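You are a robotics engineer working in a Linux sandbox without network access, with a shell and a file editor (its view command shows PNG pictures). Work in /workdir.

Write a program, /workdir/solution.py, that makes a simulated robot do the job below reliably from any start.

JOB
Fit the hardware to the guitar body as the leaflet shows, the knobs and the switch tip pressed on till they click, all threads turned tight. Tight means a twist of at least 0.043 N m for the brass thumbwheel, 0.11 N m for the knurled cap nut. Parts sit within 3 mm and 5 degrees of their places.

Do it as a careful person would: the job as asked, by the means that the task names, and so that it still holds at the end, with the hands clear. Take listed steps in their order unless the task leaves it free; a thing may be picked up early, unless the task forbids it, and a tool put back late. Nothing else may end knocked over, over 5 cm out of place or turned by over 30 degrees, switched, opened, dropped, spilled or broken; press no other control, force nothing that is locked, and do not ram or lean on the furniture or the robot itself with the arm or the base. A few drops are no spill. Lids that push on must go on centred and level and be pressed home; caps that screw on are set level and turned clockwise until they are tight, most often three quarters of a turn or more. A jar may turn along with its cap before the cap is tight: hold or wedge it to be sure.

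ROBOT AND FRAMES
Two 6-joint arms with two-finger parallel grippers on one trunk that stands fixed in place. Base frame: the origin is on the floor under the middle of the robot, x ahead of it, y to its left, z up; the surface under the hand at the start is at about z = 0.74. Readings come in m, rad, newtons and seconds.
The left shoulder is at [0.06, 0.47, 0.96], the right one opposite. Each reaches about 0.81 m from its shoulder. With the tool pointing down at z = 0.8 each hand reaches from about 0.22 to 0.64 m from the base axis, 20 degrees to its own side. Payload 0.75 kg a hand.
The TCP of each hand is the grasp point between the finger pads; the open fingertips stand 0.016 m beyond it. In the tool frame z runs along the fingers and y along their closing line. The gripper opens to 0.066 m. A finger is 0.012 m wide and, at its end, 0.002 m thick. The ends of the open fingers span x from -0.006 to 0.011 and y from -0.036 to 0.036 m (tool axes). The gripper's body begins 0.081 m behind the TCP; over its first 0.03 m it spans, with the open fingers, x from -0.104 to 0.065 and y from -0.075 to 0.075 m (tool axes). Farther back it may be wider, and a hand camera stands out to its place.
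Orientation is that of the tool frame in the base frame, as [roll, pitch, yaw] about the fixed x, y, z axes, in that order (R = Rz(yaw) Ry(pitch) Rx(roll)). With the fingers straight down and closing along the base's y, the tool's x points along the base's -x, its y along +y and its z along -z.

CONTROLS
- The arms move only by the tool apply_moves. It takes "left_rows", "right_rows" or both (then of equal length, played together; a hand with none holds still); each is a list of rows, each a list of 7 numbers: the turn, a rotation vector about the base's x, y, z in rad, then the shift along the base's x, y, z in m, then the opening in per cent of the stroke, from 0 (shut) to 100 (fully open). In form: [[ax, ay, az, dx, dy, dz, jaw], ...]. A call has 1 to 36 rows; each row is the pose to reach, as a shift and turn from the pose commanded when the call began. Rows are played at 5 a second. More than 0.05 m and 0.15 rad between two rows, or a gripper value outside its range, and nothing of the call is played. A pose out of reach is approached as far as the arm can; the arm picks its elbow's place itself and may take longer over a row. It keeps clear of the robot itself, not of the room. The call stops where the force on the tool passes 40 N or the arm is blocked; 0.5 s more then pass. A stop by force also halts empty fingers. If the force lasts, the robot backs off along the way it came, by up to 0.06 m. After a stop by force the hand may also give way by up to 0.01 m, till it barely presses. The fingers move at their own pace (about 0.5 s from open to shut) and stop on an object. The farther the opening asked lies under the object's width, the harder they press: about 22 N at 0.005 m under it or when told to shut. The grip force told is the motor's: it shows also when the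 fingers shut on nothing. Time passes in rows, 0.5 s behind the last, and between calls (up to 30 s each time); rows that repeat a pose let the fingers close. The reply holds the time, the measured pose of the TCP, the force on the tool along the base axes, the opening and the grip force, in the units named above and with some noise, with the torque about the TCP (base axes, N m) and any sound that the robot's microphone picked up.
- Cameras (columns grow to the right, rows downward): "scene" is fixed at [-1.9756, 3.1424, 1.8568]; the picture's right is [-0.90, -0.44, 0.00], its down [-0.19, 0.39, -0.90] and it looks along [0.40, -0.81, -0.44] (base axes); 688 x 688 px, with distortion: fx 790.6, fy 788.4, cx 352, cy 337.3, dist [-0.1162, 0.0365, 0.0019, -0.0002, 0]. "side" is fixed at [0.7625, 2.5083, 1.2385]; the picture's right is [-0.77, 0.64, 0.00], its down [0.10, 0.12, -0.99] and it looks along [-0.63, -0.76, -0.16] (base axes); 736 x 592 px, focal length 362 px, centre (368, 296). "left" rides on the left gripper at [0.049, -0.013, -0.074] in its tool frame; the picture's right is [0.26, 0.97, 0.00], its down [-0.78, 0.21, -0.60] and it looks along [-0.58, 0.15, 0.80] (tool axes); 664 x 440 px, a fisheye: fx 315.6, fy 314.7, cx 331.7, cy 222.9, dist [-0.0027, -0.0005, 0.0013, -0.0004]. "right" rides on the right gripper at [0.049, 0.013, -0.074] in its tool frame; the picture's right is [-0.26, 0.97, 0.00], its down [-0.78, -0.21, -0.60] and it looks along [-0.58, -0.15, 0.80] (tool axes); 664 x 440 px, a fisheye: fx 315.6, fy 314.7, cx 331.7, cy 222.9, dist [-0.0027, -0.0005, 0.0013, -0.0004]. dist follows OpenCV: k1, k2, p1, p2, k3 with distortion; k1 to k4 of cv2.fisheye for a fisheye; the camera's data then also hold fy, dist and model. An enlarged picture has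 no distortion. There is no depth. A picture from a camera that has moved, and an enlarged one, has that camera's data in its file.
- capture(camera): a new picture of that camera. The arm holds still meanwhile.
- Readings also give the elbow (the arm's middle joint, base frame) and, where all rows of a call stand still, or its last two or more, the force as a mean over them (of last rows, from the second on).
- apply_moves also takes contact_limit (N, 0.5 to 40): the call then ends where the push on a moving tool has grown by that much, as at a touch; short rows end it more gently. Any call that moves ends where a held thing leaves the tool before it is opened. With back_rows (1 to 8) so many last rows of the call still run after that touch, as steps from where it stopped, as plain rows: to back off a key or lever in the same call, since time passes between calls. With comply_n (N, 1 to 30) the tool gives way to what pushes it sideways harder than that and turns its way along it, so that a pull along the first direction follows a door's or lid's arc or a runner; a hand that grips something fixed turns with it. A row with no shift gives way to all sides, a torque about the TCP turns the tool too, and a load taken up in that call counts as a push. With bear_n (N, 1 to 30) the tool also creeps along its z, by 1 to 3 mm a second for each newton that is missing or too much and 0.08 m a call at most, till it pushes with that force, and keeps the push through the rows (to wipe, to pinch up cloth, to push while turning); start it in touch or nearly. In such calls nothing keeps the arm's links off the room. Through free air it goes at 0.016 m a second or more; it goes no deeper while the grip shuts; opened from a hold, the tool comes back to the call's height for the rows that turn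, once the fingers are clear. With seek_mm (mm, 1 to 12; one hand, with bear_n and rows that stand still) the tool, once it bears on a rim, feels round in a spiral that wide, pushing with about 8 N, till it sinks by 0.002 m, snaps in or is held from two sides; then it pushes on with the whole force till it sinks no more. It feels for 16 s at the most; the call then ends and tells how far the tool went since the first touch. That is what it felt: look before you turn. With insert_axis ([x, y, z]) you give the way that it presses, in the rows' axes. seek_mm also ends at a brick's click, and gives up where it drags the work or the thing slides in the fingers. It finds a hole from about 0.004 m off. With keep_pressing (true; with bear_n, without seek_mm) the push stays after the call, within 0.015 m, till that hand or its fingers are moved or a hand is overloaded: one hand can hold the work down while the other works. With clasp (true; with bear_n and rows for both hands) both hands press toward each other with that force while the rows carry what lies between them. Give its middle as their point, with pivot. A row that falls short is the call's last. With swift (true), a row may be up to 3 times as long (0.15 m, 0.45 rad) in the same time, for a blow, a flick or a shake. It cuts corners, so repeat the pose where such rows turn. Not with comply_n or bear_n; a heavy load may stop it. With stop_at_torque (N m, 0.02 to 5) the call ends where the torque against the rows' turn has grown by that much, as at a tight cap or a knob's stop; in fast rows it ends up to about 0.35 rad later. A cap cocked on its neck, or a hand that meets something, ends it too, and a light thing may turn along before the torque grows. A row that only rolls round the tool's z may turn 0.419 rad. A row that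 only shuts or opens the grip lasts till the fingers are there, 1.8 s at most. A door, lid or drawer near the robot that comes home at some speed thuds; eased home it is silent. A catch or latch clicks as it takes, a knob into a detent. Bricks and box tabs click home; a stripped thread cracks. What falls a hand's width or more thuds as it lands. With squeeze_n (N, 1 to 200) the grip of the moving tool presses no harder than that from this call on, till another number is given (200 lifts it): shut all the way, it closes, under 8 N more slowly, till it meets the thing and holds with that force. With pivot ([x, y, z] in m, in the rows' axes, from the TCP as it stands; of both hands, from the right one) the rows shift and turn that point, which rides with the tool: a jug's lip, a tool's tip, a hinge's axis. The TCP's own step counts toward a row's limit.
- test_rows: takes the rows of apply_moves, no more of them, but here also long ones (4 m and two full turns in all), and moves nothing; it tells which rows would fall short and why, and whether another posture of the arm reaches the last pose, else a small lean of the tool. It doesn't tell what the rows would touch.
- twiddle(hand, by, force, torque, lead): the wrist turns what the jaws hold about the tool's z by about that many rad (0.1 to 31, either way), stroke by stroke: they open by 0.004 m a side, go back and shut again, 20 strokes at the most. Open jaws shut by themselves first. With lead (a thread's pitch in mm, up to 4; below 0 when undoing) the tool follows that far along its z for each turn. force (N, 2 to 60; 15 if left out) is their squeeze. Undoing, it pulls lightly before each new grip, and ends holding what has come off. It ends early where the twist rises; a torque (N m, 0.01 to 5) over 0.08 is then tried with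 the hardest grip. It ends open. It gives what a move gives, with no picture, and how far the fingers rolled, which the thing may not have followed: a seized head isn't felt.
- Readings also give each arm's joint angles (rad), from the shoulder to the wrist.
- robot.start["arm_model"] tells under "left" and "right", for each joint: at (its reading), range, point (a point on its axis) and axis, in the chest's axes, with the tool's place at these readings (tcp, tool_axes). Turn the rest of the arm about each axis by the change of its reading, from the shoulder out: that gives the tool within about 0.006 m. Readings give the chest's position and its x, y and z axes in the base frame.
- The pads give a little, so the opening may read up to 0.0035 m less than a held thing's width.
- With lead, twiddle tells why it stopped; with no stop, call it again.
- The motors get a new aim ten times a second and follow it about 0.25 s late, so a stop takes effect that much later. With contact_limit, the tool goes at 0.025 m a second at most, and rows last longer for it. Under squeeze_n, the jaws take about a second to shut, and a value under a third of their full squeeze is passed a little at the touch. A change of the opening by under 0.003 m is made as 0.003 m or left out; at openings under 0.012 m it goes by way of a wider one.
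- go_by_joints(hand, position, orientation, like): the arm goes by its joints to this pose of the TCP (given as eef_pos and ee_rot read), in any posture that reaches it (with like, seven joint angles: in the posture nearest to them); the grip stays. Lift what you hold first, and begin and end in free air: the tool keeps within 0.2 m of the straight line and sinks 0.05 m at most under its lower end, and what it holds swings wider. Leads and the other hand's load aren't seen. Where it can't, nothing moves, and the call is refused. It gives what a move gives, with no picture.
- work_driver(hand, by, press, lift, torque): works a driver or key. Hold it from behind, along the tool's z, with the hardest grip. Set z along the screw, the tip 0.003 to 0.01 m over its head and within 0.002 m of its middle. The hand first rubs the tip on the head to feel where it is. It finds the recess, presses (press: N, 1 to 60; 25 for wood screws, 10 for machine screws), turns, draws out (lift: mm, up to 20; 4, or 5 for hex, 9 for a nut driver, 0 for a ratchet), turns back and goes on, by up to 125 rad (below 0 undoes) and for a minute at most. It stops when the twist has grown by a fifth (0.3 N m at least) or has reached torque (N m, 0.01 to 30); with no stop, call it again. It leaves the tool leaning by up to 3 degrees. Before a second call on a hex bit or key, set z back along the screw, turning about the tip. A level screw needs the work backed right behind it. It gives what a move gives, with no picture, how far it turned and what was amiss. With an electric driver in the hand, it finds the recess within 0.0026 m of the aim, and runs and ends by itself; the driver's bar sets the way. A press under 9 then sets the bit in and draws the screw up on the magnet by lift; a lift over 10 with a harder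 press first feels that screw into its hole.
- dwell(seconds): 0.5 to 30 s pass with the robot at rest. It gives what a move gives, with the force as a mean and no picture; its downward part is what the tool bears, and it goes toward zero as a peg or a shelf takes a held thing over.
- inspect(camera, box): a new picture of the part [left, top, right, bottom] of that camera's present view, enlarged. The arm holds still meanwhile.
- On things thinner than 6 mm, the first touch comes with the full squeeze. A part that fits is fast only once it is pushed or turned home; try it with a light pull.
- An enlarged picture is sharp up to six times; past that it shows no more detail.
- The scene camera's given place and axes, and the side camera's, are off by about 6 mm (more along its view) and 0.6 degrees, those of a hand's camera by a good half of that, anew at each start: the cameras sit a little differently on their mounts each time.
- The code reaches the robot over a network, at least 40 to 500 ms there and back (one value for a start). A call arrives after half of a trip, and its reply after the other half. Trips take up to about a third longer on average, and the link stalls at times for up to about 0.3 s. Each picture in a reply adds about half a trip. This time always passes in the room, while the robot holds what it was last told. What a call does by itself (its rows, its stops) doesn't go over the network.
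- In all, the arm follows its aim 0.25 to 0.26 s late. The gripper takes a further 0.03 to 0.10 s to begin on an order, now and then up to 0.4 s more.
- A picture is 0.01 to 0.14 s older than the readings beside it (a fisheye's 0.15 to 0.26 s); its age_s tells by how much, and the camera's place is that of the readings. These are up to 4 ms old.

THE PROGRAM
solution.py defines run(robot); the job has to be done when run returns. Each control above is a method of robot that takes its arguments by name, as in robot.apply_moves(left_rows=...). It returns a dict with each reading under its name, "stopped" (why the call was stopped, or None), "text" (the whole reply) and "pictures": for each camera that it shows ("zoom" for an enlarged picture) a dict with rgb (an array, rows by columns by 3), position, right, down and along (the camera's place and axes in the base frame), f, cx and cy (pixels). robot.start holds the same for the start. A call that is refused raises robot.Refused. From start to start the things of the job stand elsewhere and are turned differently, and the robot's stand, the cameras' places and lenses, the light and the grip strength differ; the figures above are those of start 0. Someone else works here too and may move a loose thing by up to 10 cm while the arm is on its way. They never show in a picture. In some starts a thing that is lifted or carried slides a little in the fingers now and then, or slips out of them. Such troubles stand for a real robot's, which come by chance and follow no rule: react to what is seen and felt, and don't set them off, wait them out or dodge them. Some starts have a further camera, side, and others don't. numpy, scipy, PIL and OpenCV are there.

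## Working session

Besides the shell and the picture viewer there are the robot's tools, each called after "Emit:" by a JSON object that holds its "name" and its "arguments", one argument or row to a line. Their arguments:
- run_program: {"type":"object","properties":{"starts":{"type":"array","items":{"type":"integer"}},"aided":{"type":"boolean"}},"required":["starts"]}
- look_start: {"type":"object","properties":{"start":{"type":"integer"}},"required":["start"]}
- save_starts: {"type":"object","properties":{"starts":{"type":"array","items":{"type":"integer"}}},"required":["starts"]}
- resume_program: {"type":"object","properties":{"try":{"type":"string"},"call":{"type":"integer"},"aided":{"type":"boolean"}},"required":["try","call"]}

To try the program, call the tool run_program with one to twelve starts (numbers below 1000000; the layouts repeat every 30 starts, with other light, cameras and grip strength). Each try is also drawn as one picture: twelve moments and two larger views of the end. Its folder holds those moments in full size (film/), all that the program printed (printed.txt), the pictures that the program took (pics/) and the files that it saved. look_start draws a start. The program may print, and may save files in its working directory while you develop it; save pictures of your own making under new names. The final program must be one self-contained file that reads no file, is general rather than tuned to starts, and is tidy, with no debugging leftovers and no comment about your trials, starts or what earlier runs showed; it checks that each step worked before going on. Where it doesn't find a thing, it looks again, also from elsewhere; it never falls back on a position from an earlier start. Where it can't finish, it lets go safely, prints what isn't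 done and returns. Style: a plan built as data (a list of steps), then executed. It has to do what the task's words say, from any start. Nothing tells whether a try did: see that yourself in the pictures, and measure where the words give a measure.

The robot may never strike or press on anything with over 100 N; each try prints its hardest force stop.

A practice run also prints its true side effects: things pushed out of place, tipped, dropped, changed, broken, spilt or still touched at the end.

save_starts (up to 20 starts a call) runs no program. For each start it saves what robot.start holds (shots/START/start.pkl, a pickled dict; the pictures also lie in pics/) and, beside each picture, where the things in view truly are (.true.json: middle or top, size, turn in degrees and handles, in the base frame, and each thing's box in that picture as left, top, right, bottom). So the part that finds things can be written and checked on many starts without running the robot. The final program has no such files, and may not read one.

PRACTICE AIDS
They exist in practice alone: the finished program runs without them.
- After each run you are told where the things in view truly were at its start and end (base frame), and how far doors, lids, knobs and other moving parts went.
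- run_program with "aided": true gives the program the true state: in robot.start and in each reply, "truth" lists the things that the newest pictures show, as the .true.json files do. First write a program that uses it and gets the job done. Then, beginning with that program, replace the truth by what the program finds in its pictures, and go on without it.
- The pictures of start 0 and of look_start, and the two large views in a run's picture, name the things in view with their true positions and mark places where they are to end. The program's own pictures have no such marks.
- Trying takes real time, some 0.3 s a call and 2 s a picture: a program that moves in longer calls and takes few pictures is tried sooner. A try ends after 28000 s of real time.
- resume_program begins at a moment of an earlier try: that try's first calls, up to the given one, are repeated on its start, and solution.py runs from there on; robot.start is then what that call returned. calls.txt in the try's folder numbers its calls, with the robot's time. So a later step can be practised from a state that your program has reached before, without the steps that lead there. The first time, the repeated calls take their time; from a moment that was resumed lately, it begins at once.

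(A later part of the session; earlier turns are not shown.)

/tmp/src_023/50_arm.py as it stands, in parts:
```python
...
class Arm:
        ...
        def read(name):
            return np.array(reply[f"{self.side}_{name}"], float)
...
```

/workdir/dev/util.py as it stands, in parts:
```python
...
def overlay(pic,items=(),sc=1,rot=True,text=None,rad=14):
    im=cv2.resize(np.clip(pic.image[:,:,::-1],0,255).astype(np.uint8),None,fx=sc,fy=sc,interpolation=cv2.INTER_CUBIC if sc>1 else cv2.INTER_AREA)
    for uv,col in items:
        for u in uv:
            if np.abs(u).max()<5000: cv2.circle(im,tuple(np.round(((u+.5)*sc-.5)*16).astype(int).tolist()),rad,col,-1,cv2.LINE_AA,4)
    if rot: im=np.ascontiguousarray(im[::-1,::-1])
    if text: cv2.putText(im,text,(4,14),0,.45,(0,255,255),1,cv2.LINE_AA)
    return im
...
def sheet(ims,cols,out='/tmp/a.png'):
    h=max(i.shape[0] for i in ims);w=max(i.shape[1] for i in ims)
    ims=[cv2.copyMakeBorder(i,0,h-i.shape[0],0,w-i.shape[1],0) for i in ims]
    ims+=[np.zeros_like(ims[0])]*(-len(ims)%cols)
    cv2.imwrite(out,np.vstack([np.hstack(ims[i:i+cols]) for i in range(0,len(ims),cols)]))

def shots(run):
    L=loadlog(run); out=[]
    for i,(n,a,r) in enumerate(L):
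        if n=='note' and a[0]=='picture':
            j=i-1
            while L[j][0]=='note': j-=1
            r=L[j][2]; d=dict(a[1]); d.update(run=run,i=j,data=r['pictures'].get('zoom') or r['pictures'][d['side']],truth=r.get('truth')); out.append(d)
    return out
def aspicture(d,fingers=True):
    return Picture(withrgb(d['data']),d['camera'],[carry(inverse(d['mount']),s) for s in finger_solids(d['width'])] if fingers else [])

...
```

Emit:
{"name": "run_program", "arguments": {
  "starts": [31,33,35,36,39,41],
  "aided": true
}}

```text
start 31: the program ran to its end; ended at 2286 s after 1309 calls; force stops 0; side effects: none; picture: runs/024_start31/film.png
truly, at the start (base frame, m): cream pickup middle [0.287, 0.2, 0.753], turned 12.0 degrees; black pickup middle [0.502, 0.465, 0.753], turned -135.0 degrees; bridge middle [0.305, 0.323, 0.747], turned -40.0 degrees; stop tailpiece middle [0.601, 0.327, 0.747], turned -76.0 degrees; brass thumbwheel middle [0.6, -0.288, 0.759], turned 65.0 degrees; brass thumbwheel middle [0.581, -0.329, 0.759], turned 65.0 degrees; knurled cap nut middle [0.374, -0.191, 0.747], turned 100.0 degrees; knurled cap nut middle [0.475, -0.452, 0.747], turned -74.0 degrees; control knob middle [0.415, -0.286, 0.748], turned 178.0 degrees; control knob middle [0.344, -0.281, 0.748], turned -2.0 degrees; switch tip middle [0.516, -0.393, 0.748], turned -106.0 degrees; guitar body middle [0.568, -0.014, 0.773], turned -90.0 degrees; peg board middle [0.608, -0.342, 0.75], turned -115.0 degrees
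truly, at the end (base frame, m): cream pickup middle [0.428, 0.044, 0.781], turned 53.0 degrees; black pickup middle [0.377, -0.022, 0.781], turned -127.0 degrees; bridge middle [0.349, -0.062, 0.797], turned -127.0 degrees; stop tailpiece middle [0.322, -0.099, 0.794], turned -127.0 degrees; brass thumbwheel middle [0.379, -0.084, 0.787], turned 40.0 degrees; brass thumbwheel middle [0.319, -0.04, 0.787], turned -55.0 degrees; knurled cap nut middle [0.289, -0.074, 0.805], turned -108.0 degrees; knurled cap nut middle [0.354, -0.123, 0.805], turned 120.0 degrees; control knob middle [0.231, -0.059, 0.794], turned -143.0 degrees; control knob middle [0.26, -0.001, 0.794], turned 38.0 degrees; switch tip middle [0.313, 0.037, 0.804], turned -116.0 degrees; pole piece middle [0.225, 0.673, 0.758], turned 90.0 degrees; pole piece middle [0.225, 0.701, 0.758], turned 90.0 degrees; wound coil middle [0.31, 0.705, 0.747], turned -86.0 degrees; pickup cover middle [0.4, 0.7, 0.752], turned -93.0 degrees; drilled block middle [0.225, 0.715, 0.747], turned -90.0 degrees
3 FB; FB; FB; FC; FB; FB; FB; FB | left 0 | cpu 291 rss 242

start 33: the program ran to its end; ended at 3627 s after 1573 calls; force stops 0; side effects: none; picture: runs/024_start33/film.png
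truly, at the start (base frame, m): cream pickup middle [0.317, 0.316, 0.753], turned 6.0 degrees; black pickup middle [0.48, 0.377, 0.753], turned -27.0 degrees; bridge middle [0.715, 0.301, 0.747], turned 69.0 degrees; stop tailpiece middle [0.596, 0.29, 0.747], turned 64.0 degrees; brass thumbwheel middle [0.457, -0.285, 0.759], turned 92.0 degrees; brass thumbwheel middle [0.459, -0.33, 0.759], turned 92.0 degrees; knurled cap nut middle [0.569, -0.453, 0.747], turned -107.0 degrees; knurled cap nut middle [0.378, -0.395, 0.747], turned -8.0 degrees; control knob middle [0.337, -0.273, 0.748], turned 95.0 degrees; control knob middle [0.751, -0.282, 0.748], turned -81.0 degrees; switch tip middle [0.572, -0.318, 0.748], turned -158.0 degrees; peg board middle [0.489, -0.328, 0.75], turned -88.0 degrees; guitar body middle [0.568, -0.014, 0.773], turned -90.0 degrees
truly, at the end (base frame, m): cream pickup middle [0.317, 0.316, 0.753], turned 6.0 degrees; black pickup middle [0.48, 0.377, 0.753], turned -27.0 degrees; bridge middle [0.715, 0.301, 0.747], turned 69.0 degrees; stop tailpiece middle [0.596, 0.29, 0.747], turned 64.0 degrees; brass thumbwheel middle [0.385, -0.078, 0.787], turned 141.0 degrees; brass thumbwheel middle [0.325, -0.035, 0.787], turned 88.0 degrees; knurled cap nut middle [0.569, -0.453, 0.747], turned -107.0 degrees; knurled cap nut middle [0.378, -0.395, 0.747], turned -8.0 degrees; control knob middle [0.337, -0.273, 0.748], turned 95.0 degrees; control knob middle [0.751, -0.282, 0.748], turned -81.0 degrees; switch tip middle [0.572, -0.318, 0.748], turned -158.0 degrees; peg board middle [0.488, -0.329, 0.75], turned -88.0 degrees; pole piece middle [0.225, 0.673, 0.758], turned 90.0 degrees; pole piece middle [0.225, 0.701, 0.758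], turned 90.0 degrees; wound coil middle [0.31, 0.705, 0.747], turned -86.0 degrees; drilled block middle [0.225, 0.715, 0.747], turned -90.0 degrees
0 FB; onto the far post: the thumbwheel slipped out of the fingers; thumbwheel onto the far post: the thumbwheel is not home; thumbwheel onto the far post: the thumbwheel is not home; thumbwheel onto the far post: the thumbwheel is not home | left 10 | cpu 157 rss 241

start 35: the program ran to its end; ended at 2089 s after 1226 calls; force stops 0; side effects: none; picture: runs/024_start35/film.png
truly, at the start (base frame, m): cream pickup middle [0.544, 0.28, 0.753], turned -69.0 degrees; black pickup middle [0.333, 0.08, 0.753], turned -26.0 degrees; bridge middle [0.453, 0.379, 0.747], turned 87.0 degrees; stop tailpiece middle [0.703, 0.252, 0.747], turned -110.0 degrees; brass thumbwheel middle [0.488, -0.408, 0.759], turned 99.0 degrees; knurled cap nut middle [0.359, -0.097, 0.747], turned -34.0 degrees; knurled cap nut middle [0.675, -0.388, 0.747], turned 130.0 degrees; control knob middle [0.63, -0.464, 0.748], turned 149.0 degrees; control knob middle [0.303, -0.378, 0.748], turned -167.0 degrees; switch tip middle [0.39, -0.3, 0.748], turned -167.0 degrees; peg board middle [0.524, -0.448, 0.75], turned -81.0 degrees; guitar body middle [0.568, -0.064, 0.773], turned -90.0 degrees
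truly, at the end (base frame, m): cream pickup middle [0.454, 0.024, 0.789], turned -129.0 degrees; black pickup middle [0.426, 0.476, 0.753], turned -89.0 degrees; bridge middle [0.359, -0.069, 0.797], turned 50.0 degrees; stop tailpiece middle [0.33, -0.105, 0.79], turned 50.0 degrees; brass thumbwheel middle [0.331, -0.046, 0.787], turned 86.0 degrees; brass thumbwheel middle [0.388, -0.094, 0.787], turned 141.0 degrees; knurled cap nut middle [0.298, -0.079, 0.805], turned 76.0 degrees; knurled cap nut middle [0.361, -0.131, 0.805], turned -38.0 degrees; control knob middle [0.63, -0.464, 0.748], turned 149.0 degrees; control knob middle [0.303, -0.378, 0.748], turned -167.0 degrees; switch tip middle [0.39, -0.3, 0.748], turned -167.0 degrees; pole piece middle [0.225, 0.623, 0.758], turned 90.0 degrees; pole piece middle [0.225, 0.651, 0.758], turned 90.0 degrees; peg board middle [0.524, -0.448, 0.75], turned -81.0 degrees; wound coil middle [0.31, 0.655, 0.747], turned -86.0 degrees; drilled block middle [0.225, 0.665, 0.747], turned -90.0 degrees
1 ar body within reach: the cap nut slipped out of the fingers; FB; bridge onto the posts: the bridge slipped out of the fingers; FB; FB; FB; am pickup into the neck cavity: the cream pickup is not home; pickup into the neck cavity: the cream pickup can't be moved; pickup into the neck cavity: the cre | left 5 | cpu 273 rss 240

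start 36: the program ran to its end; ended at 2139 s after 1492 calls; force stops 0; side effects: none; picture: runs/024_start36/film.png
truly, at the start (base frame, m): cream pickup middle [0.484, 0.281, 0.753], turned -18.0 degrees; black pickup middle [0.653, 0.301, 0.753], turned -157.0 degrees; bridge middle [0.603, 0.403, 0.747], turned 120.0 degrees; stop tailpiece middle [0.403, 0.41, 0.747], turned -93.0 degrees; brass thumbwheel middle [0.448, -0.288, 0.759], turned 101.0 degrees; brass thumbwheel middle [0.457, -0.332, 0.759], turned 101.0 degrees; knurled cap nut middle [0.633, -0.406, 0.747], turned -20.0 degrees; knurled cap nut middle [0.605, -0.297, 0.747], turned 167.0 degrees; control knob middle [0.639, -0.348, 0.748], turned -32.0 degrees; control knob middle [0.381, -0.302, 0.748], turned -154.0 degrees; switch tip middle [0.692, -0.259, 0.748], turned 103.0 degrees; peg board middle [0.487, -0.326, 0.75], turned -79.0 degrees; guitar body middle [0.568, -0.014, 0.773], turned -90.0 degrees
truly, at the end (base frame, m): cream pickup middle [0.441, 0.042, 0.781], turned 56.0 degrees; black pickup middle [0.395, -0.028, 0.781], turned -123.0 degrees; bridge middle [0.368, -0.068, 0.797], turned 57.0 degrees; stop tailpiece middle [0.343, -0.106, 0.794], turned -124.0 degrees; brass thumbwheel middle [0.399, -0.088, 0.787], turned 127.0 degrees; brass thumbwheel middle [0.337, -0.047, 0.787], turned 145.0 degrees; knurled cap nut middle [0.377, -0.129, 0.805], turned 170.0 degrees; knurled cap nut middle [0.308, -0.084, 0.805], turned -7.0 degrees; control knob middle [0.25, -0.072, 0.794], turned 27.0 degrees; control knob middle [0.276, -0.012, 0.794], turned -119.0 degrees; switch tip middle [0.328, 0.06, 0.787], turned 65.0 degrees; peg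 board middle [0.486, -0.326, 0.75], turned -79.0 degrees; pole piece middle [0.225, 0.673, 0.758], turned 90.0 degrees; pole piece middle [0.225, 0.701, 0.758], turned 90.0 degrees; wound coil middle [0.31, 0.705, 0.747], turned -86.0 degrees; pickup cover middle [0.4, 0.7, 0.752], turned -93.0 degrees
2 FA; FA; FA; FC; FA; FA; FA; switch tip onto the lever: no switch tip can be found; switch tip onto the lever: no switch tip can be found; switch tip onto the lever: no switch tip can be found | left 1 | cpu 419 rss 246

start 39: the program ran to its end; ended at 642 s after 448 calls; force stops 2, the hardest at 40 N; side effects: none; picture: runs/024_start39/film.png
truly, at the start (base frame, m): cream pickup middle [0.559, 0.275, 0.753], turned -138.0 degrees; black pickup middle [0.552, 0.414, 0.753], turned -14.0 degrees; bridge middle [0.458, 0.269, 0.747], turned -73.0 degrees; stop tailpiece middle [0.676, 0.412, 0.747], turned -72.0 degrees; brass thumbwheel middle [0.44, -0.296, 0.759], turned 87.0 degrees; brass thumbwheel middle [0.438, -0.341, 0.759], turned 87.0 degrees; knurled cap nut middle [0.585, -0.327, 0.747], turned 133.0 degrees; knurled cap nut middle [0.635, -0.46, 0.747], turned 128.0 degrees; control knob middle [0.635, -0.412, 0.748], turned 151.0 degrees; control knob middle [0.595, -0.267, 0.748], turned 25.0 degrees; switch tip middle [0.376, -0.253, 0.748], turned -114.0 degrees; guitar body middle [0.568, -0.014, 0.773], turned -90.0 degrees; peg board middle [0.468, -0.343, 0.75], turned -93.0 degrees
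truly, at the end (base frame, m): cream pickup middle [0.559, 0.275, 0.753], turned -138.0 degrees; black pickup middle [0.552, 0.414, 0.753], turned -14.0 degrees; bridge middle [0.458, 0.269, 0.747], turned -73.0 degrees; stop tailpiece middle [0.676, 0.412, 0.747], turned -72.0 degrees; brass thumbwheel middle [0.48, -0.598, 0.75], turned 99.0 degrees; brass thumbwheel middle [0.334, -0.045, 0.787], turned 126.0 degrees; knurled cap nut middle [0.585, -0.327, 0.747], turned 133.0 degrees; knurled cap nut middle [0.635, -0.46, 0.747], turned 128.0 degrees; control knob middle [0.635, -0.412, 0.748], turned 151.0 degrees; control knob middle [0.595, -0.267, 0.748], turned 25.0 degrees; peg board middle [0.468, -0.343, 0.75], turned -93.0 degrees; pole piece middle [0.225, 0.673, 0.758], turned 90.0 degrees; pole piece middle [0.225, 0.701, 0.758], turned 90.0 degrees; wound coil middle [0.31, 0.705, 0.747], turned -86.0 degrees; pickup cover middle [0.4, 0.7, 0.752], turned -93.0 degrees; drilled block middle [0.225, 0.715, 0.747], turned -90.0 degrees
5 FB; FB; onto the far post: the thumbwheel slipped out of the fingers; eel onto the far post: the right hand was stopped on its way; eel onto the far post: the right hand was stopped on its way | left 10 | cpu 115 rss 240

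start 41: the program ran to its end; ended at 1594 s after 1037 calls; force stops 0; side effects: none; picture: runs/024_start41/film.png
truly, at the start (base frame, m): cream pickup middle [0.319, 0.24, 0.753], turned 152.0 degrees; black pickup middle [0.499, 0.277, 0.753], turned 120.0 degrees; bridge middle [0.534, 0.419, 0.747], turned -29.0 degrees; stop tailpiece middle [0.436, 0.433, 0.747], turned -120.0 degrees; brass thumbwheel middle [0.502, -0.28, 0.759], turned 101.0 degrees; brass thumbwheel middle [0.51, -0.324, 0.759], turned 101.0 degrees; knurled cap nut middle [0.597, -0.429, 0.747], turned 121.0 degrees; knurled cap nut middle [0.367, -0.09, 0.747], turned -38.0 degrees; control knob middle [0.399, -0.263, 0.748], turned -162.0 degrees; control knob middle [0.514, -0.451, 0.748], turned -136.0 degrees; guitar body middle [0.568, -0.014, 0.773], turned -90.0 degrees; peg board middle [0.54, -0.318, 0.75], turned -79.0 degrees
truly, at the end (base frame, m): cream pickup middle [0.433, 0.039, 0.781], turned -123.0 degrees; black pickup middle [0.387, -0.032, 0.781], turned -123.0 degrees; bridge middle [0.361, -0.072, 0.797], turned 57.0 degrees; stop tailpiece middle [0.336, -0.111, 0.794], turned -123.0 degrees; brass thumbwheel middle [0.392, -0.092, 0.787], turned 101.0 degrees; brass thumbwheel middle [0.33, -0.052, 0.787], turned 131.0 degrees; knurled cap nut middle [0.371, -0.133, 0.805], turned -44.0 degrees; knurled cap nut middle [0.302, -0.088, 0.805], turned 114.0 degrees; control knob middle [0.268, -0.017, 0.794], turned -132.0 degrees; control knob middle [0.244, -0.077, 0.794], turned -83.0 degrees; switch tip middle [0.319, 0.025, 0.804], turned 44.0 degrees; pole piece middle [0.225, 0.673, 0.758], turned 90.0 degrees; peg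 board middle [0.54, -0.318, 0.75], turned -79.0 degrees; pole piece middle [0.225, 0.701, 0.758], turned 90.0 degrees; wound coil middle [0.31, 0.705, 0.747], turned -86.0 degrees; pickup cover middle [0.4, 0.7, 0.752], turned -93.0 degrees
4 FA; FA; FA; FC; knob onto the first shaft: the left hand can't follow a way; FB; FC | left 0 | cpu 181 rss 242
```

```bash
cd /workdir; cat st.sh; grep -n "PRINT\|seen_at_seat\|turn_tight \|examine \|pick " runs/024_start33/out.txt | sed -n 1,200p | cut -c1-190 | awk 'NR>8' | head -90
```

```text
st () 
{ 
    awk -v s="==== STEP $2 " -v e="==== STEP $(($2+1)) " 'index($0,s){f=1} index($0,e){f=0} f' runs/$1/out.txt | grep -v -e 'look_in_hand>' -e 'line_up>' -e 'fetch>' -e 'grip [0-9][0-9] ' -e 'move miss' -e 'roll to -2.80' | sed 's/ T \[[^]]*\]//; s/stopped in row.*torque grew.*/TQ/; s/  */ /g' | cut -c1-${3:-170}
}
st "$@"
65: 209.8 #153      examine thumbwheel [326.3 -39.4 799.2] tilt 39 head 38 m1.04 | err [ 0.3 -4.4 -0.8] ttilt 40 tyaw 131.0
68: 233.2 #165    examine thumbwheel [326.1 -39.3 799.1] tilt 39 head 38 m1.02 | err [ 0.1 -4.3 -0.9] ttilt 40 tyaw 131.0
80: 248.5 #176      pick True
86: 265.1 #187    examine thumbwheel [ 420.7 -463.3  742.7] tilt 1 head 0 m1.00 | err [-5.3 -5.3 -0.3] ttilt 0 tyaw 93.0
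95: 273.6 #193    pick True
143: 372.4 #242  turn_tight True
145: 373.4 #245  seen_at_seat -0.3 | true off [ 0.6 -0.3] foot 2 tilt 0
146: 373.4 #245  PRINT done: thumbwheel onto the near post
150: 379.0 #249    examine thumbwheel [ 453.  -289.8  759.8] tilt 0 head 0 m1.13 | err [-3.  -4.8  0.8] ttilt 0 tyaw 92.0
159: 394.8 #259    pick True
163: 398.8 #262  PRINT thumbwheel onto the far post: the thumbwheel slipped out of the fingers
173: 437.1 #293      seen_at_seat inf | true off [-30.7  43.1] foot -14 tilt 180
177: 442.5 #298      seen_at_seat inf | true off [-30.7  43.1] foot -14 tilt 180
181: 449.2 #303      seen_at_seat inf | true off [-30.7  43.1] foot -14 tilt 180
183: 454.9 #307      examine None
186: 465.1 #312    examine thumbwheel [385.7 -32.4 771. ] tilt 1 head 0 m1.00 | err [ 0.7 -6.4 -0. ] ttilt 180 tyaw 158.0
200: 486.7 #328    pick True
277: 690.7 #412  turn_tight False
279: 691.7 #415  seen_at_seat -0.8 | true off [-0.2  1. ] foot 1 tilt 180
338: 889.0 #485  turn_tight False
340: 890.0 #488  seen_at_seat -0.6 | true off [-0.2  1. ] foot 1 tilt 180
401:1083.5 #560  turn_tight False
403:1084.6 #563  seen_at_seat -1.0 | true off [-0.2  1. ] foot 1 tilt 180
462:1283.9 #633  turn_tight False
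464:1284.9 #636  seen_at_seat -0.7 | true off [-0.2  1. ] foot 1 tilt 180
520:1473.0 #703  turn_tight False
522:1474.1 #706  seen_at_seat 1.1 | true off [0.4 0.2] foot 1 tilt 180
523:1474.1 #706  PRINT thumbwheel onto the far post: the thumbwheel is not home
533:1510.0 #737      seen_at_seat -4.0 | true off [0.4 0.2] foot 1 tilt 180
536:1513.1 #739    examine thumbwheel [383.  -84.6 787.2] tilt 0 head 0 m0.89 | err [-2.  -5.6  0.2] ttilt 180 tyaw 113.0
548:1527.4 #748      pick True
554:1539.3 #757    examine thumbwheel [ 422.3 -462.4  742.8] tilt 1 head 0 m0.96 | err [-5.7 -5.4 -0.2] ttilt 180 tyaw 69.0
563:1547.3 #763    pick True
643:1776.3 #850  turn_tight False
645:1777.3 #853  seen_at_seat -1.1 | true off [-0.2  1. ] foot 1 tilt 180
704:1982.3 #923  turn_tight False
706:1983.3 #926  seen_at_seat -1.5 | true off [-0.2  1. ] foot 1 tilt 180
764:2172.4 #995  turn_tight False
766:2173.5 #998  seen_at_seat -2.9 | true off [0.6 1.6] foot 1 tilt 180
822:2358.9 #1065  turn_tight False
824:2359.9 #1068  seen_at_seat -1.0 | true off [-0.2  1. ] foot 1 tilt 180
882:2555.3 #1137  turn_tight False
884:2556.3 #1140  seen_at_seat 0.4 | true off [-1.   0.4] foot 1 tilt 180
885:2556.3 #1140  PRINT thumbwheel onto the far post: the thumbwheel is not home
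895:2593.4 #1171      seen_at_seat -2.0 | true off [-1.   0.4] foot 1 tilt 180
898:2595.7 #1173    examine thumbwheel [383.2 -84.3 787.2] tilt 0 head 0 m0.94 | err [-0.8 -6.3  0.2] ttilt 180 tyaw 116.0
910:2607.8 #1180      pick True
916:2619.4 #1189    examine thumbwheel [ 421.8 -462.   743. ] tilt 1 head 0 m0.99 | err [-6.2 -5.  -0. ] ttilt 180 tyaw 71.0
925:2627.4 #1195    pick True
996:2832.1 #1273  turn_tight False
998:2833.1 #1276  seen_at_seat 0.8 | true off [-1.   0.4] foot 1 tilt 180
1059:3027.7 #1348  turn_tight False
1061:3028.7 #1351  seen_at_seat 0.5 | true off [-0.2  1. ] foot 1 tilt 180
1119:3217.5 #1420  turn_tight False
1121:3218.5 #1423  seen_at_seat 0.1 | true off [-1.   0.4] foot 1 tilt 180
1180:3422.9 #1493  turn_tight False
1182:3424.0 #1496  seen_at_seat -0.8 | true off [-0.2  1. ] foot 1 tilt 180
1242:3620.2 #1567  turn_tight False
1244:3621.2 #1570  seen_at_seat -0.4 | true off [-0.2  1. ] foot 1 tilt 180
1245:3621.2 #1570  PRINT thumbwheel onto the far post: the thumbwheel is not home
1246:3627.0 #1573  PRINT NOT done: thumbwheel onto the far post
1247:3627.0 #1573  PRINT NOT done: bridge onto the posts
1248:3627.0 #1573  PRINT NOT done: tailpiece onto the studs
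1249:3627.0 #1573  PRINT NOT done: cap nut onto the near stud
1250:3627.0 #1573  PRINT NOT done: cap nut onto the far stud
1251:3627.0 #1573  PRINT NOT done: cream pickup into the neck cavity
1252:3627.0 #1573  PRINT NOT done: black pickup into the bridge cavity
1253:3627.0 #1573  PRINT NOT done: knob onto the first shaft
1254:3627.0 #1573  PRINT NOT done: knob onto the second shaft
1255:3627.0 #1573  PRINT NOT done: switch tip onto the lever
```

```bash
cd /workdir && cat > t59.py <<'E'
exec(open('dev/util.py').read())
ims=[]
S={s['call']:s for s in shots('024_start33')}
for c in (187,193,245,249,312,328,415,757,763,1189,1195,1173):
    d=S[c]; p=aspicture(d); t=[t['tilt'] for t in d['truth'] if 'wheel' in t['name']]
    ims.append(cv2.resize(overlay(p,text='%d %s'%(c,t)),(440,440)))
sheet(ims,4)
E
python3 t59.py; sed -n 200,278p runs/024_start33/out.txt | cut -c1-160 | head -60
```

```text
 486.7 #328    pick True
 486.7 #328  insert> 
 486.7 #328    line_up> 
 488.2 #329      move miss [1.2 1.8 5.9] z 884.1 F [-0.3  1.5 -1.4] T [0.03, -0.04, 0.04] w 18.2  
 490.9 #331      move miss [-1.3  0.1  1.1] z 832.2 F [-0.6  0.   0.9] T [0.0, 0.01, -0.05] w 18.2  
 490.9 #331      look_in_hand> [ 5.9  0.  14.3] rot [ 0.1 -0.1  0. ] m1.06
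 490.9 #332      look_in_hand [ 6.  -0.  14.1] rot [0.4 0.2 0. ] m0.98
 490.9 #333      glance_at_guitar [ 0.   0.  -0.2] [ 0.  -0.1  0.1] place [382.7 -23.6] 323.9 true [382.8 -18.3] -36 held in G [ 38.2 -47.5  39.9] tilt 0.2 yaw 
 492.8 #334    move miss [-0.4 -0.7 -0.4] z 818.9 F [0.4 0.9 1.5] T [-0.03, 0.0, -0.03] w 18.2  
 493.8 #335    move miss [-0.2  0.9  2.2] z 816.4 F [ 3.   4.4 -1.7] T [0.0, -0.01, 0.05] w 18.2  
 494.9 #336    move miss [-0.7  0.1 -0.5] z 819.1 F [ 0.6  0.4 -1.7] T [-0.03, 0.04, 0.02] w 18.2  
 495.9 #337    move miss [1.3 1.  3. ] z 815.6 F [ 3.1  3.6 -0.7] T [-0.06, 0.01, -0.03] w 18.2  
 496.9 #338    move miss [-0.5  0.6  0.8] z 817.7 F [ 0.4  0.7 -3.1] T [0.02, 0.0, 0.02] w 18.2  
 498.6 #339    move miss [-0.2 -0.4 -3.8] z 813.4 F [-0.8 -1.9  4. ] T [-0.08, 0.07, -0.02] w 18.2  
 498.6 #339    depth_in 1.7
 502.6 #340    rub [1.  1.5] off [0.4 0.2 1.6] F [-4.  -5.6  1.7] T [0.03, -0.03, -0.01] w 18.2  
 502.6 #340    depth_in 3.9
 502.6 #340    depth_in 3.9
 502.6 #340    depth_in 3.9
 504.3 #341    move miss [ 0.  -0.  -1.6] z 802.2 F [ 0.3 -0.7  1.2] T [-0.02, 0.05, 0.02] w 18.2  
 504.3 #341    depth_in 12.9
 507.7 #344  turn_tight> 
 508.8 #346    glance_at_guitar [-0.   0.  -0.1] [-0. -0.  0.] place [382.6 -23.5] 323.9 true [382.8 -18.3] -36
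 510.8 #347    move miss [-0.1 -0.6 -2.1] z 802.0 F [0.8 0.2 1.3] T [-0.03, 0.04, 0.02] w 31.1  
 513.4 #348    roll to -2.80 at -2.79 z 800.6 F [-1.5 -1.6 -0.5] T [0.02, -0.05, -0.03] w 31.1  
 514.4 #349    move miss [ 0.1 -1.2 -0.5] z 800.3 F [-0.6 -0.3  0.2] T [-0.03, -0.05, -0.04] w 31.1  
 521.9 #351    roll to 2.80 at 2.79 z 801.1 F [ 0.6  0.9 -0.8] T [-0.04, 0.03, 0.03] w 19.3  
 522.9 #352    grip 30 -> F [-0.6  0.6 -0.4] T [0.01, -0.08, -0.05] w 30.5  
 526.8 #353    roll to -2.80 at -2.78 z 801.6 F [-1.3 -0.4  0.1] T [-0.02, 0.03, -0.02] w 30.5  
 527.8 #354    move miss [ 0.6  0.6 -0.5] z 800.3 F [-2.4 -2.6  0.9] T [0.03, -0.01, 0.03] w 30.5  
 535.3 #356    roll to 2.80 at 2.80 z 800.4 F [1.6 1.8 0.3] T [0.0, 0.06, 0.0] w 19.6  
 536.3 #357    grip 30 -> F [ 2.1  1.6 -1. ] T [-0.03, 0.05, -0.01] w 30.5  
 540.1 #358    roll to -2.80 at -2.78 z 800.8 F [0.4 0.6 0.2] T [-0.03, -0.01, -0.01] w 30.5  
 541.2 #359    move miss [-0.4 -0.6 -0.8] z 800.7 F [-0.2  0.   0.9] T [-0.02, 0.08, 0.04] w 30.5  
 548.7 #361    roll to 2.80 at 2.79 z 801.8 F [0.4 0.6 0.2] T [-0.03, 0.03, 0.03] w 19.3  
 549.7 #362    grip 30 -> F [-1.5 -1.6 -0.8] T [0.0, 0.0, 0.06] w 30.2  
 553.5 #363    roll to -2.80 at -2.78 z 801.5 F [ 1.8  1.6 -0.8] T [0.0, 0.1, -0.04] w 30.2  
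 554.5 #364    move miss [ 0.1  0.3 -1.3] z 801.1 F [-2.7 -3.1  1.7] T [0.03, -0.06, 0.0] w 30.2  
 555.6 #365    move miss [-0.1 -0.  -1.1] z 800.9 F [-0.3 -0.6  1.4] T [-0.05, 0.08, 0.02] w 30.2  
 567.5 #367    roll to 2.80 at 2.79 z 801.1 F [ 0.3  0.  -0.2] T [0.0, -0.03, 0.04] w 19.0  
 568.6 #368    grip 30 -> F [ 1.9  2.  -1.2] T [-0.03, 0.06, 0.01] w 30.2  
 572.4 #369    roll to -2.80 at -2.79 z 801.6 F [-1.6 -1.5 -0.3] T [0.0, -0.01, -0.01] w 30.2  
 573.4 #370    move miss [-0.2 -0.3  0.1] z 799.8 F [-1.3 -2.   1.2] T [-0.06, 0.05, 0.04] w 30.2  
 585.3 #372    roll to 2.80 at 2.80 z 800.4 F [1.5 0.5 0. ] T [0.05, 0.01, 0.02] w 18.2  
 586.3 #373    grip 30 -> F [ 2.1  3.  -1. ] T [-0.01, 0.05, 0.0] w 30.2  
 590.2 #374    roll to -2.80 at -2.79 z 800.9 F [-0.3 -0.7 -1. ] T [-0.02, -0.01, -0.01] w 30.2  
 591.2 #375    move miss [ 0.2 -1.5 -1. ] z 800.9 F [-0.1 -0.4  1.2] T [-0.04, 0.03, 0.01] w 30.2  
 592.2 #376    move miss [ 0.3 -1.2 -0.9] z 800.7 F [0.2 0.6 0.3] T [0.05, -0.03, 0.04] w 30.2  
 603.7 #378    roll to 2.80 at 2.79 z 800.8 F [1.4 1.4 0.3] T [0.0, -0.08, 0.08] w 18.2  
 604.8 #379    grip 30 -> F [2.5 3.1 0.3] T [-0.06, -0.02, 0.02] w 30.2  
 608.8 #380    roll to -2.80 at -2.78 z 800.7 F [-1.   0.2  0.4] T [-0.06, 0.04, -0.02] w 30.2  
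 609.8 #381    move miss [0.  0.1 0.1] z 799.8 F [-1.3 -1.3  1.6] T [-0.01, 0.01, 0.03] w 30.2  
 617.3 #383    roll to 2.80 at 2.80 z 800.0 F [2.3 2.4 0.1] T [-0.02, 0.01, 0.05] w 18.2  
 618.3 #384    grip 30 -> F [0.6 0.9 0.4] T [-0.04, 0.0, -0.01] w 30.2  
 622.4 #385    roll to -2.80 at -2.78 z 801.2 F [-0.4  0.1 -0.8] T [-0.02, 0.02, -0.04] w 30.2  
 623.4 #386    move miss [ 0.7 -0.2  0.2] z 799.7 F [0.7 1.9 1.2] T [-0.05, 0.01, 0.0] w 30.2  
 630.9 #388    roll to 2.80 at 2.79 z 800.4 F [ 0.5  0.9 -0.4] T [-0.07, 0.03, 0.05] w 18.8  
 631.9 #389    grip 30 -> F [ 0.2 -0.1 -0.3] T [-0.05, 0.05, 0.03] w 29.7  
 635.9 #390    roll to -2.80 at -2.78 z 801.3 F [ 1.   0.  -0.2] T [-0.05, 0.02, -0.01] w 29.7  
 637.0 #391    move miss [ 0.6 -0.4 -0.1] z 800.0 F [1.1 1.3 0.5] T [-0.07, 0.01, 0.04] w 29.7  
```

View /tmp/a.png

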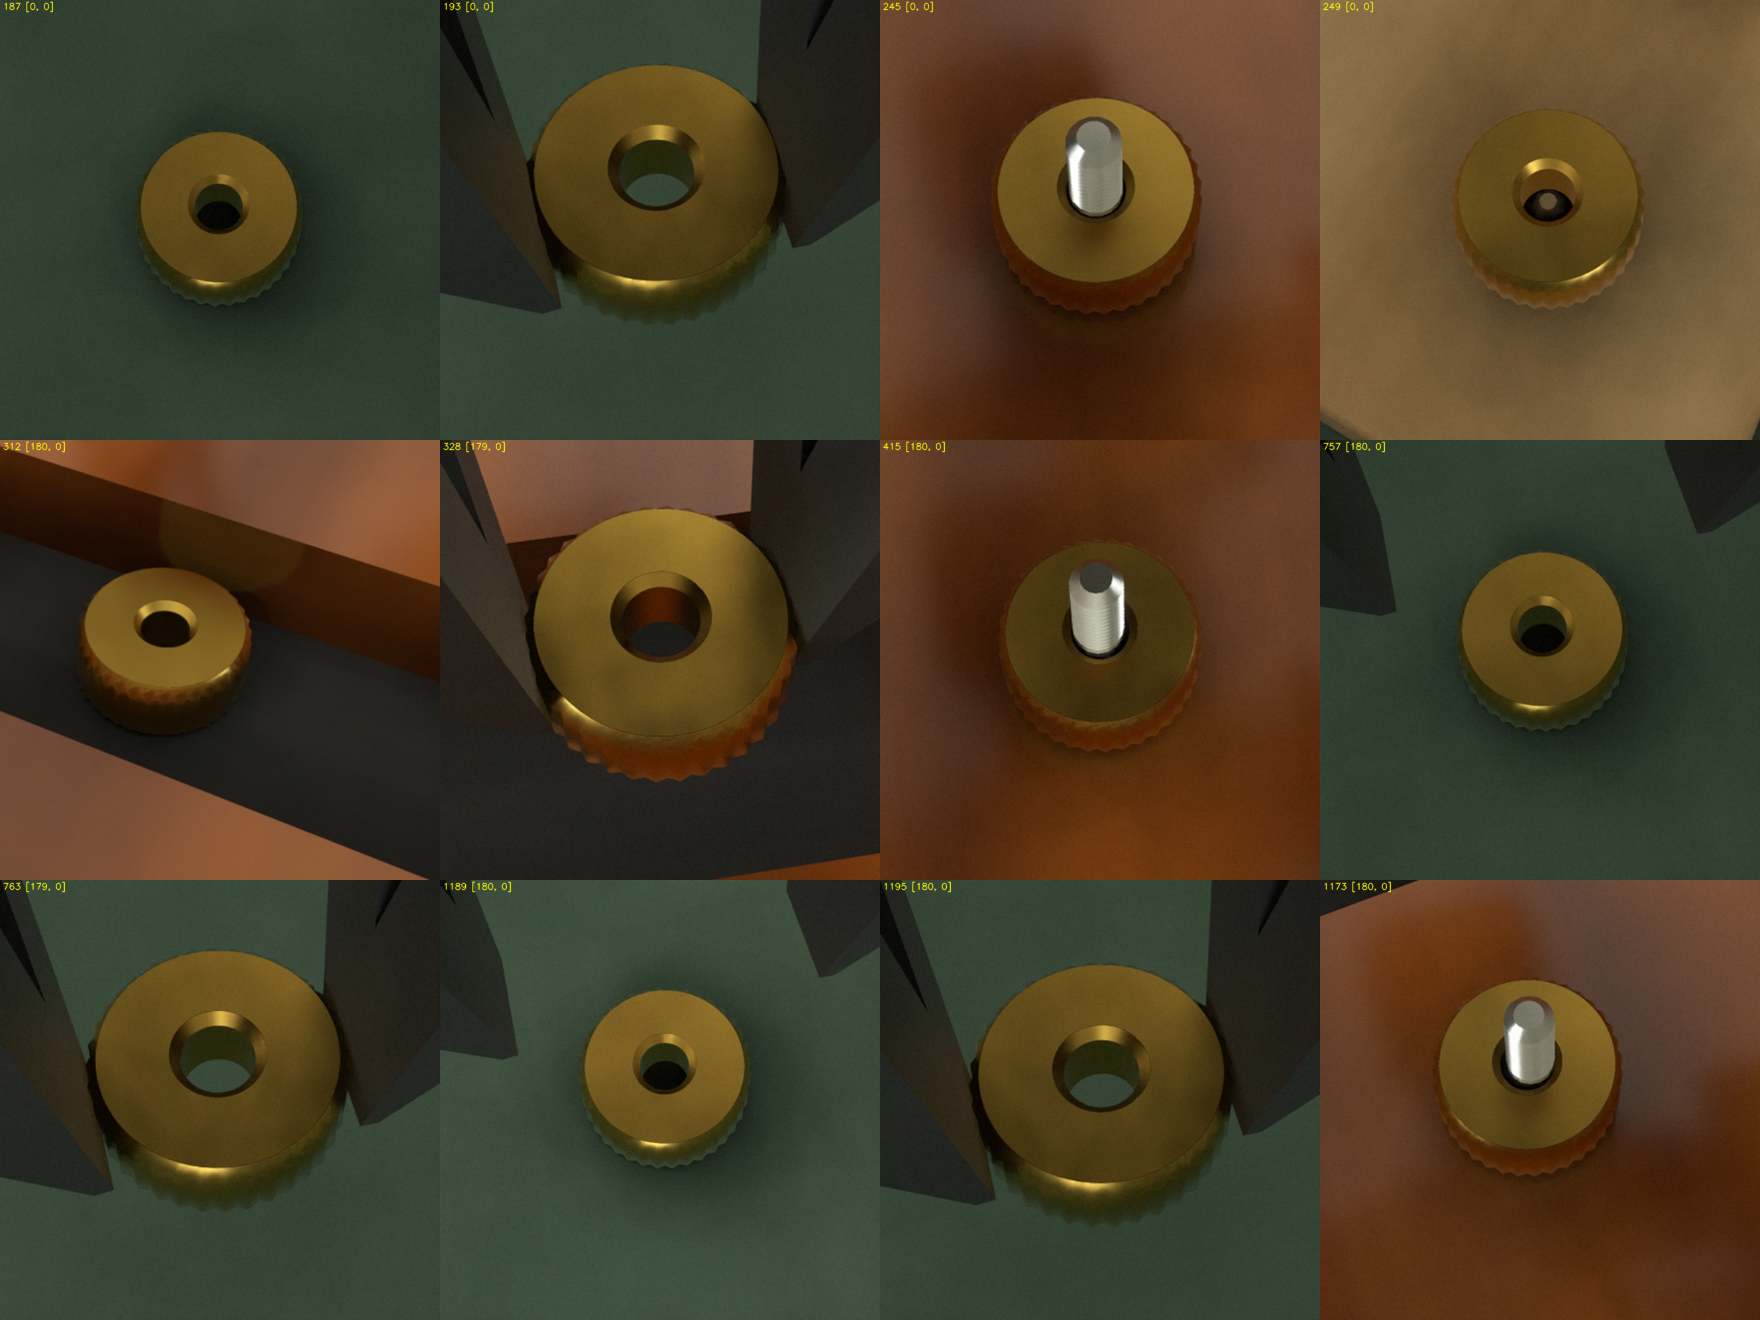

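```bash
cd /workdir && grep -n "PRINT\|seen_at_seat\|examine \|pick \|pick>\|press_from\|update\|push_till" runs/024_start35/out.txt | cut -c1-210 | awk 'NR>22' | head -100
```

```text
149: 449.7 #246    pick> right thumbwheel lean 0 twist 0 off 0
157: 465.7 #256    pick True
166: 474.3 #262  PRINT thumbwheel onto the far post: FB
172: 505.5 #288    update tailpiece 688 250 m0.50; knob 626 -468 m0.85; knob 302 -378 m0.82; cap nut 672 -392 m0.82; cap nut 374 -406 m0.80; switch tip 388 -302 m0.80; switch tip 644 94 m0.36; switch tip 482 14
176: 515.3 #293      seen_at_seat 2.6 | true off [-0.7  0. ] foot 5 tilt 0
180: 521.7 #298      seen_at_seat 3.3 | true off [-0.7  0. ] foot 5 tilt 0
184: 529.5 #303      seen_at_seat 3.1 | true off [-0.7  0. ] foot 5 tilt 0
187: 536.3 #307    examine thumbwheel [390.  -88.7 790.4] tilt 0 head 0 m0.99 | err [-1.   0.3  0.4] ttilt 0 tyaw 136.0
189: 536.3 #307      pick> right thumbwheel lean 0 twist 45 off 0
199: 548.6 #314      pick True
205: 561.7 #323    examine thumbwheel [ 410.3 -356.2  742.9] tilt 1 head 0 m1.05 | err [-2.7 -0.2 -0.1] ttilt 0 tyaw 108.0
206: 561.7 #323    pick> right thumbwheel lean 0 twist 15 off 0
214: 571.6 #329    pick True
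261: 674.8 #378  seen_at_seat -0.6 | true off [-0.3  0.1] foot 2 tilt 0
262: 674.8 #378  PRINT done: thumbwheel onto the far post
266: 683.5 #383    examine bridge [455.1 377.1 744.5] tilt 0 head 176 m1.38 | err [ 2.1 -1.9 -2.5] ttilt 0 tyaw 87.0
267: 683.5 #383    pick> left bridge lean 8 twist 180 off 0
277: 694.5 #391    pick True
280: 696.5 #392  PRINT bridge onto the posts: the bridge slipped out of the fingers
286: 726.7 #417    update cream pickup 548 280 m0.88; black pickup 430 478 m0.75; tailpiece 704 250 m0.87; bridge 452 378 m0.78; knob 626 -468 m0.85; knob 302 -378 m0.82; cap nut 672 -392 m0.82; cap nut 374 -40
290: 736.0 #422      seen_at_seat inf | true off [-217.1  402. ] foot -42 tilt 0
294: 742.6 #427      seen_at_seat inf | true off [-217.1  402. ] foot -42 tilt 0
298: 749.8 #432      seen_at_seat inf | true off [-217.1  402. ] foot -42 tilt 0
300: 756.8 #436      examine None
303: 764.4 #440    examine bridge [454.3 377.9 743.6] tilt 0 head -3 m1.40 | err [ 1.3 -2.1 -3.4] ttilt 0 tyaw 87.0
304: 764.4 #440    pick> left bridge lean 8 twist 0 off 0
312: 773.0 #446    pick True
321: 782.2 #452  PRINT bridge onto the posts: FB
327: 813.7 #478    update cream pickup 550 278 m0.87; black pickup 430 478 m0.76; tailpiece 704 250 m0.87; bridge 358 -66 m0.66; knob 626 -468 m0.85; knob 302 -378 m0.82; cap nut 672 -392 m0.82; cap nut 374 -40
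331: 822.7 #483      seen_at_seat 1.2 | true off [ 0.4 -0.3] foot 9 tilt 0
334: 835.9 #491    examine bridge [361.3 -68.2 795.8] tilt 0 head -40 m1.16 | err [ 0.3 -0.2 -1.2] ttilt 0 tyaw 50.0
336: 835.9 #491      pick> left bridge lean 8 twist 0 off 0
348: 858.2 #505      pick True
354: 872.8 #514    examine bridge [429.8 369.9 743. ] tilt 1 head -15 m1.40 | err [ 1.8 -1.1 -4. ] ttilt 0 tyaw 76.0
355: 872.8 #514    pick> left bridge lean 8 twist 0 off 0
363: 881.2 #520    pick True
384: 904.5 #538  seen_at_seat -0.2 | true off [-0.2  0.5] foot 9 tilt 0
385: 904.5 #538  PRINT done: bridge onto the posts
389: 911.3 #542    examine tailpiece [702.8 249.3 743.8] tilt 1 head 160 m1.32 | err [-0.2 -2.7 -3.2] ttilt 0 tyaw -110.0
390: 911.3 #542    pick> left tailpiece lean 29 twist 180 off 0
401: 923.4 #551    pick True
410: 932.6 #557  PRINT tailpiece onto the studs: FB
416: 964.2 #583    update cream pickup 548 278 m0.87; black pickup 430 478 m0.76; knob 626 -468 m0.85; knob 302 -378 m0.82; cap nut 672 -392 m0.82; cap nut 374 -406 m0.80; switch tip 388 -302 m0.80
420: 971.8 #588      seen_at_seat inf | true off [-0.8 23.8] foot -2 tilt 166
424: 978.3 #593      seen_at_seat inf | true off [-0.8 23.8] foot -2 tilt 166
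428: 985.7 #598      seen_at_seat inf | true off [-0.8 23.8] foot -2 tilt 166
430: 992.7 #602      examine None
433:1013.9 #618    update cream pickup 548 278 m0.87; black pickup 430 478 m0.76; knob 626 -468 m0.85; knob 302 -378 m0.82; cap nut 672 -392 m0.82; cap nut 374 -406 m0.80; switch tip 388 -302 m0.80
435:1034.9 #633    update tailpiece 352 -88 m0.76; knob 626 -468 m0.85; knob 302 -380 m0.84; cap nut 672 -392 m0.83; cap nut 374 -408 m0.80; switch tip 388 -302 m0.77; switch tip 642 92 m0.32; switch tip 652 66
437:1045.0 #636    examine None
439:1054.4 #643      update cream pickup 544 264 m0.63; tailpiece 354 -88 m0.78; knob 302 -378 m0.87; cap nut 374 -406 m0.85; cap nut 674 -392 m0.83; switch tip 390 -302 m0.82; switch tip 530 -518 m0.47; switch
441:1077.8 #654    examine tailpiece [346.7 -81.2 789.4] tilt 103 head 140 m0.52 | err [0.7 2.8 0.4] ttilt 166 tyaw 51.0
451:1107.5 #671          update cream pickup 530 286 m0.57; black pickup 426 482 m0.54; tailpiece 322 -60 m0.78; knob 300 -382 m0.84; switch tip 388 -302 m0.73; cap nut 374 -410 m0.60; cap nut 674 -392 m0.83; s
453:1129.0 #682    examine tailpiece [320.8 -60.3 790.3] tilt 13 head 127 m1.01 | err [ 0.8 -0.3  1.3] ttilt 166 tyaw 37.0
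455:1129.0 #682      pick> left tailpiece lean 0 twist 180 off 30
465:1148.2 #694      pick True
471:1162.1 #703    examine tailpiece [418.9 354.9 746.4] tilt 0 head 163 m0.99 | err [ 1.9 -3.1 -0.6] ttilt 166 tyaw 73.0
472:1162.1 #703    pick> left tailpiece lean 15 twist 180 off 0
480:1170.9 #709    pick True
500:1193.7 #726  seen_at_seat -0.4 | true off [0.7 0.2] foot 1 tilt 180
501:1193.7 #726  PRINT done: tailpiece onto the studs
505:1203.3 #731    examine cap nut [ 374.4 -405.5  745.7] tilt 0 head 0 m0.87 | err [-1.6 -0.5 -1.3] ttilt 0 tyaw -105.0
506:1203.3 #731    pick> right cap nut lean 0 twist 15 off 0
514:1213.8 #737    pick True
565:1354.4 #795  seen_at_seat 0.1 | true off [-1.5  0.3] foot 16 tilt 0
566:1354.4 #795  PRINT done: cap nut onto the near stud
570:1361.3 #799    examine cap nut [ 671.2 -390.6  745. ] tilt 1 head 0 m0.90 | err [-3.8 -2.6 -2. ] ttilt 0 tyaw 130.0
572:1361.3 #799      pick> right cap nut lean 8 twist 0 off 0
580:1374.0 #807      pick True
586:1388.4 #816    examine cap nut [ 400.1 -406.6  745.3] tilt 1 head 0 m0.83 | err [-2.9 -0.6 -1.7] ttilt 0 tyaw 141.0
587:1388.4 #816    pick> right cap nut lean 0 twist 15 off 0
597:1403.1 #826    pick True
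606:1411.0 #832  PRINT cap nut onto the far stud: FB
612:1442.4 #858    update knob 626 -468 m0.85; knob 300 -380 m0.83; switch tip 388 -302 m0.79; switch tip 640 90 m0.35; switch tip 480 140 m0.31; switch tip 570 80 m0.31; switch tip 560 92 m0.30; cream pickup 5
616:1451.5 #863      seen_at_seat 5.7 | true off [-1.   0.1] foot 22 tilt 0
620:1457.5 #868      seen_at_seat 6.1 | true off [-1.   0.1] foot 22 tilt 0
624:1465.0 #873      seen_at_seat 6.0 | true off [-1.   0.1] foot 22 tilt 0
627:1488.8 #885    examine cap nut [ 362.4 -129.8  809.9] tilt 1 head 0 m0.89 | err [-0.6  0.2 -1.1] ttilt 0 tyaw 179.0
629:1488.8 #885      pick> right cap nut lean 0 twist 45 off 0
641:1510.2 #898      pick True
647:1523.0 #907    examine cap nut [ 398.7 -405.8  745.5] tilt 1 head 0 m0.83 | err [-2.3 -0.8 -1.5] ttilt 0 tyaw 144.0
648:1523.0 #907    pick> right cap nut lean 0 twist 15 off 0
656:1532.7 #913    pick True
711:1679.3 #975  seen_at_seat -0.4 | true off [-0.5  1. ] foot 16 tilt 0
712:1679.3 #975  PRINT done: cap nut onto the far stud
716:1701.5 #988    examine cream pickup [535.7 274.4 751.4] tilt 0 head 20 m0.77 | err [-8.3 -5.6 -1.6] ttilt 0 tyaw -69.0
717:1701.5 #988    pick> left cream pickup lean 0 twist 0 off 0
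726:1717.8 #999    pick True
751:1753.4 #1019  seen_at_seat inf | true off [12.1  1.5] foot -14 tilt 11
753:1759.7 #1024  seen_at_seat inf | true off [12.1  1.5] foot -14 tilt 11
755:1767.5 #1029  seen_at_seat inf | true off [12.1  1.5] foot -14 tilt 11
756:1767.5 #1029  PRINT cream pickup into the neck cavity: the cream pickup is not home
762:1801.4 #1055    update cream pickup 460 22 m0.84; black pickup 430 478 m0.76; knob 626 -468 m0.85; knob 300 -380 m0.83; switch tip 388 -302 m0.79
766:1809.8 #1060      seen_at_seat inf | true off [12.1  1.5] foot -14 tilt 11
770:1816.4 #1065      seen_at_seat inf | true off [12.1  1.5] foot -14 tilt 11
774:1824.0 #1070      seen_at_seat inf | true off [12.1  1.5] foot -14 tilt 11
776:1847.4 #1082      examine cream pickup [454.1  22.7 788.5] tilt 11 head -39 m1.22 | err [ 0.1 -1.3 -0.5] ttilt 11 tyaw -129.0
779:1870.0 #1094    examine cream pickup [454.   22.8 788.4] tilt 11 head 141 m1.23 | err [ 0.  -1.2 -0.6] ttilt 11 tyaw -129.0
781:1870.0 #1094  PRINT cream pickup into the neck cavity: the cream pickup can't be moved
787:1905.6 #1119    update cream pickup 460 22 m0.84; black pickup 430 478 m0.76; knob 626 -468 m0.85; knob 300 -380 m0.83; switch tip 388 -302 m0.79
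```

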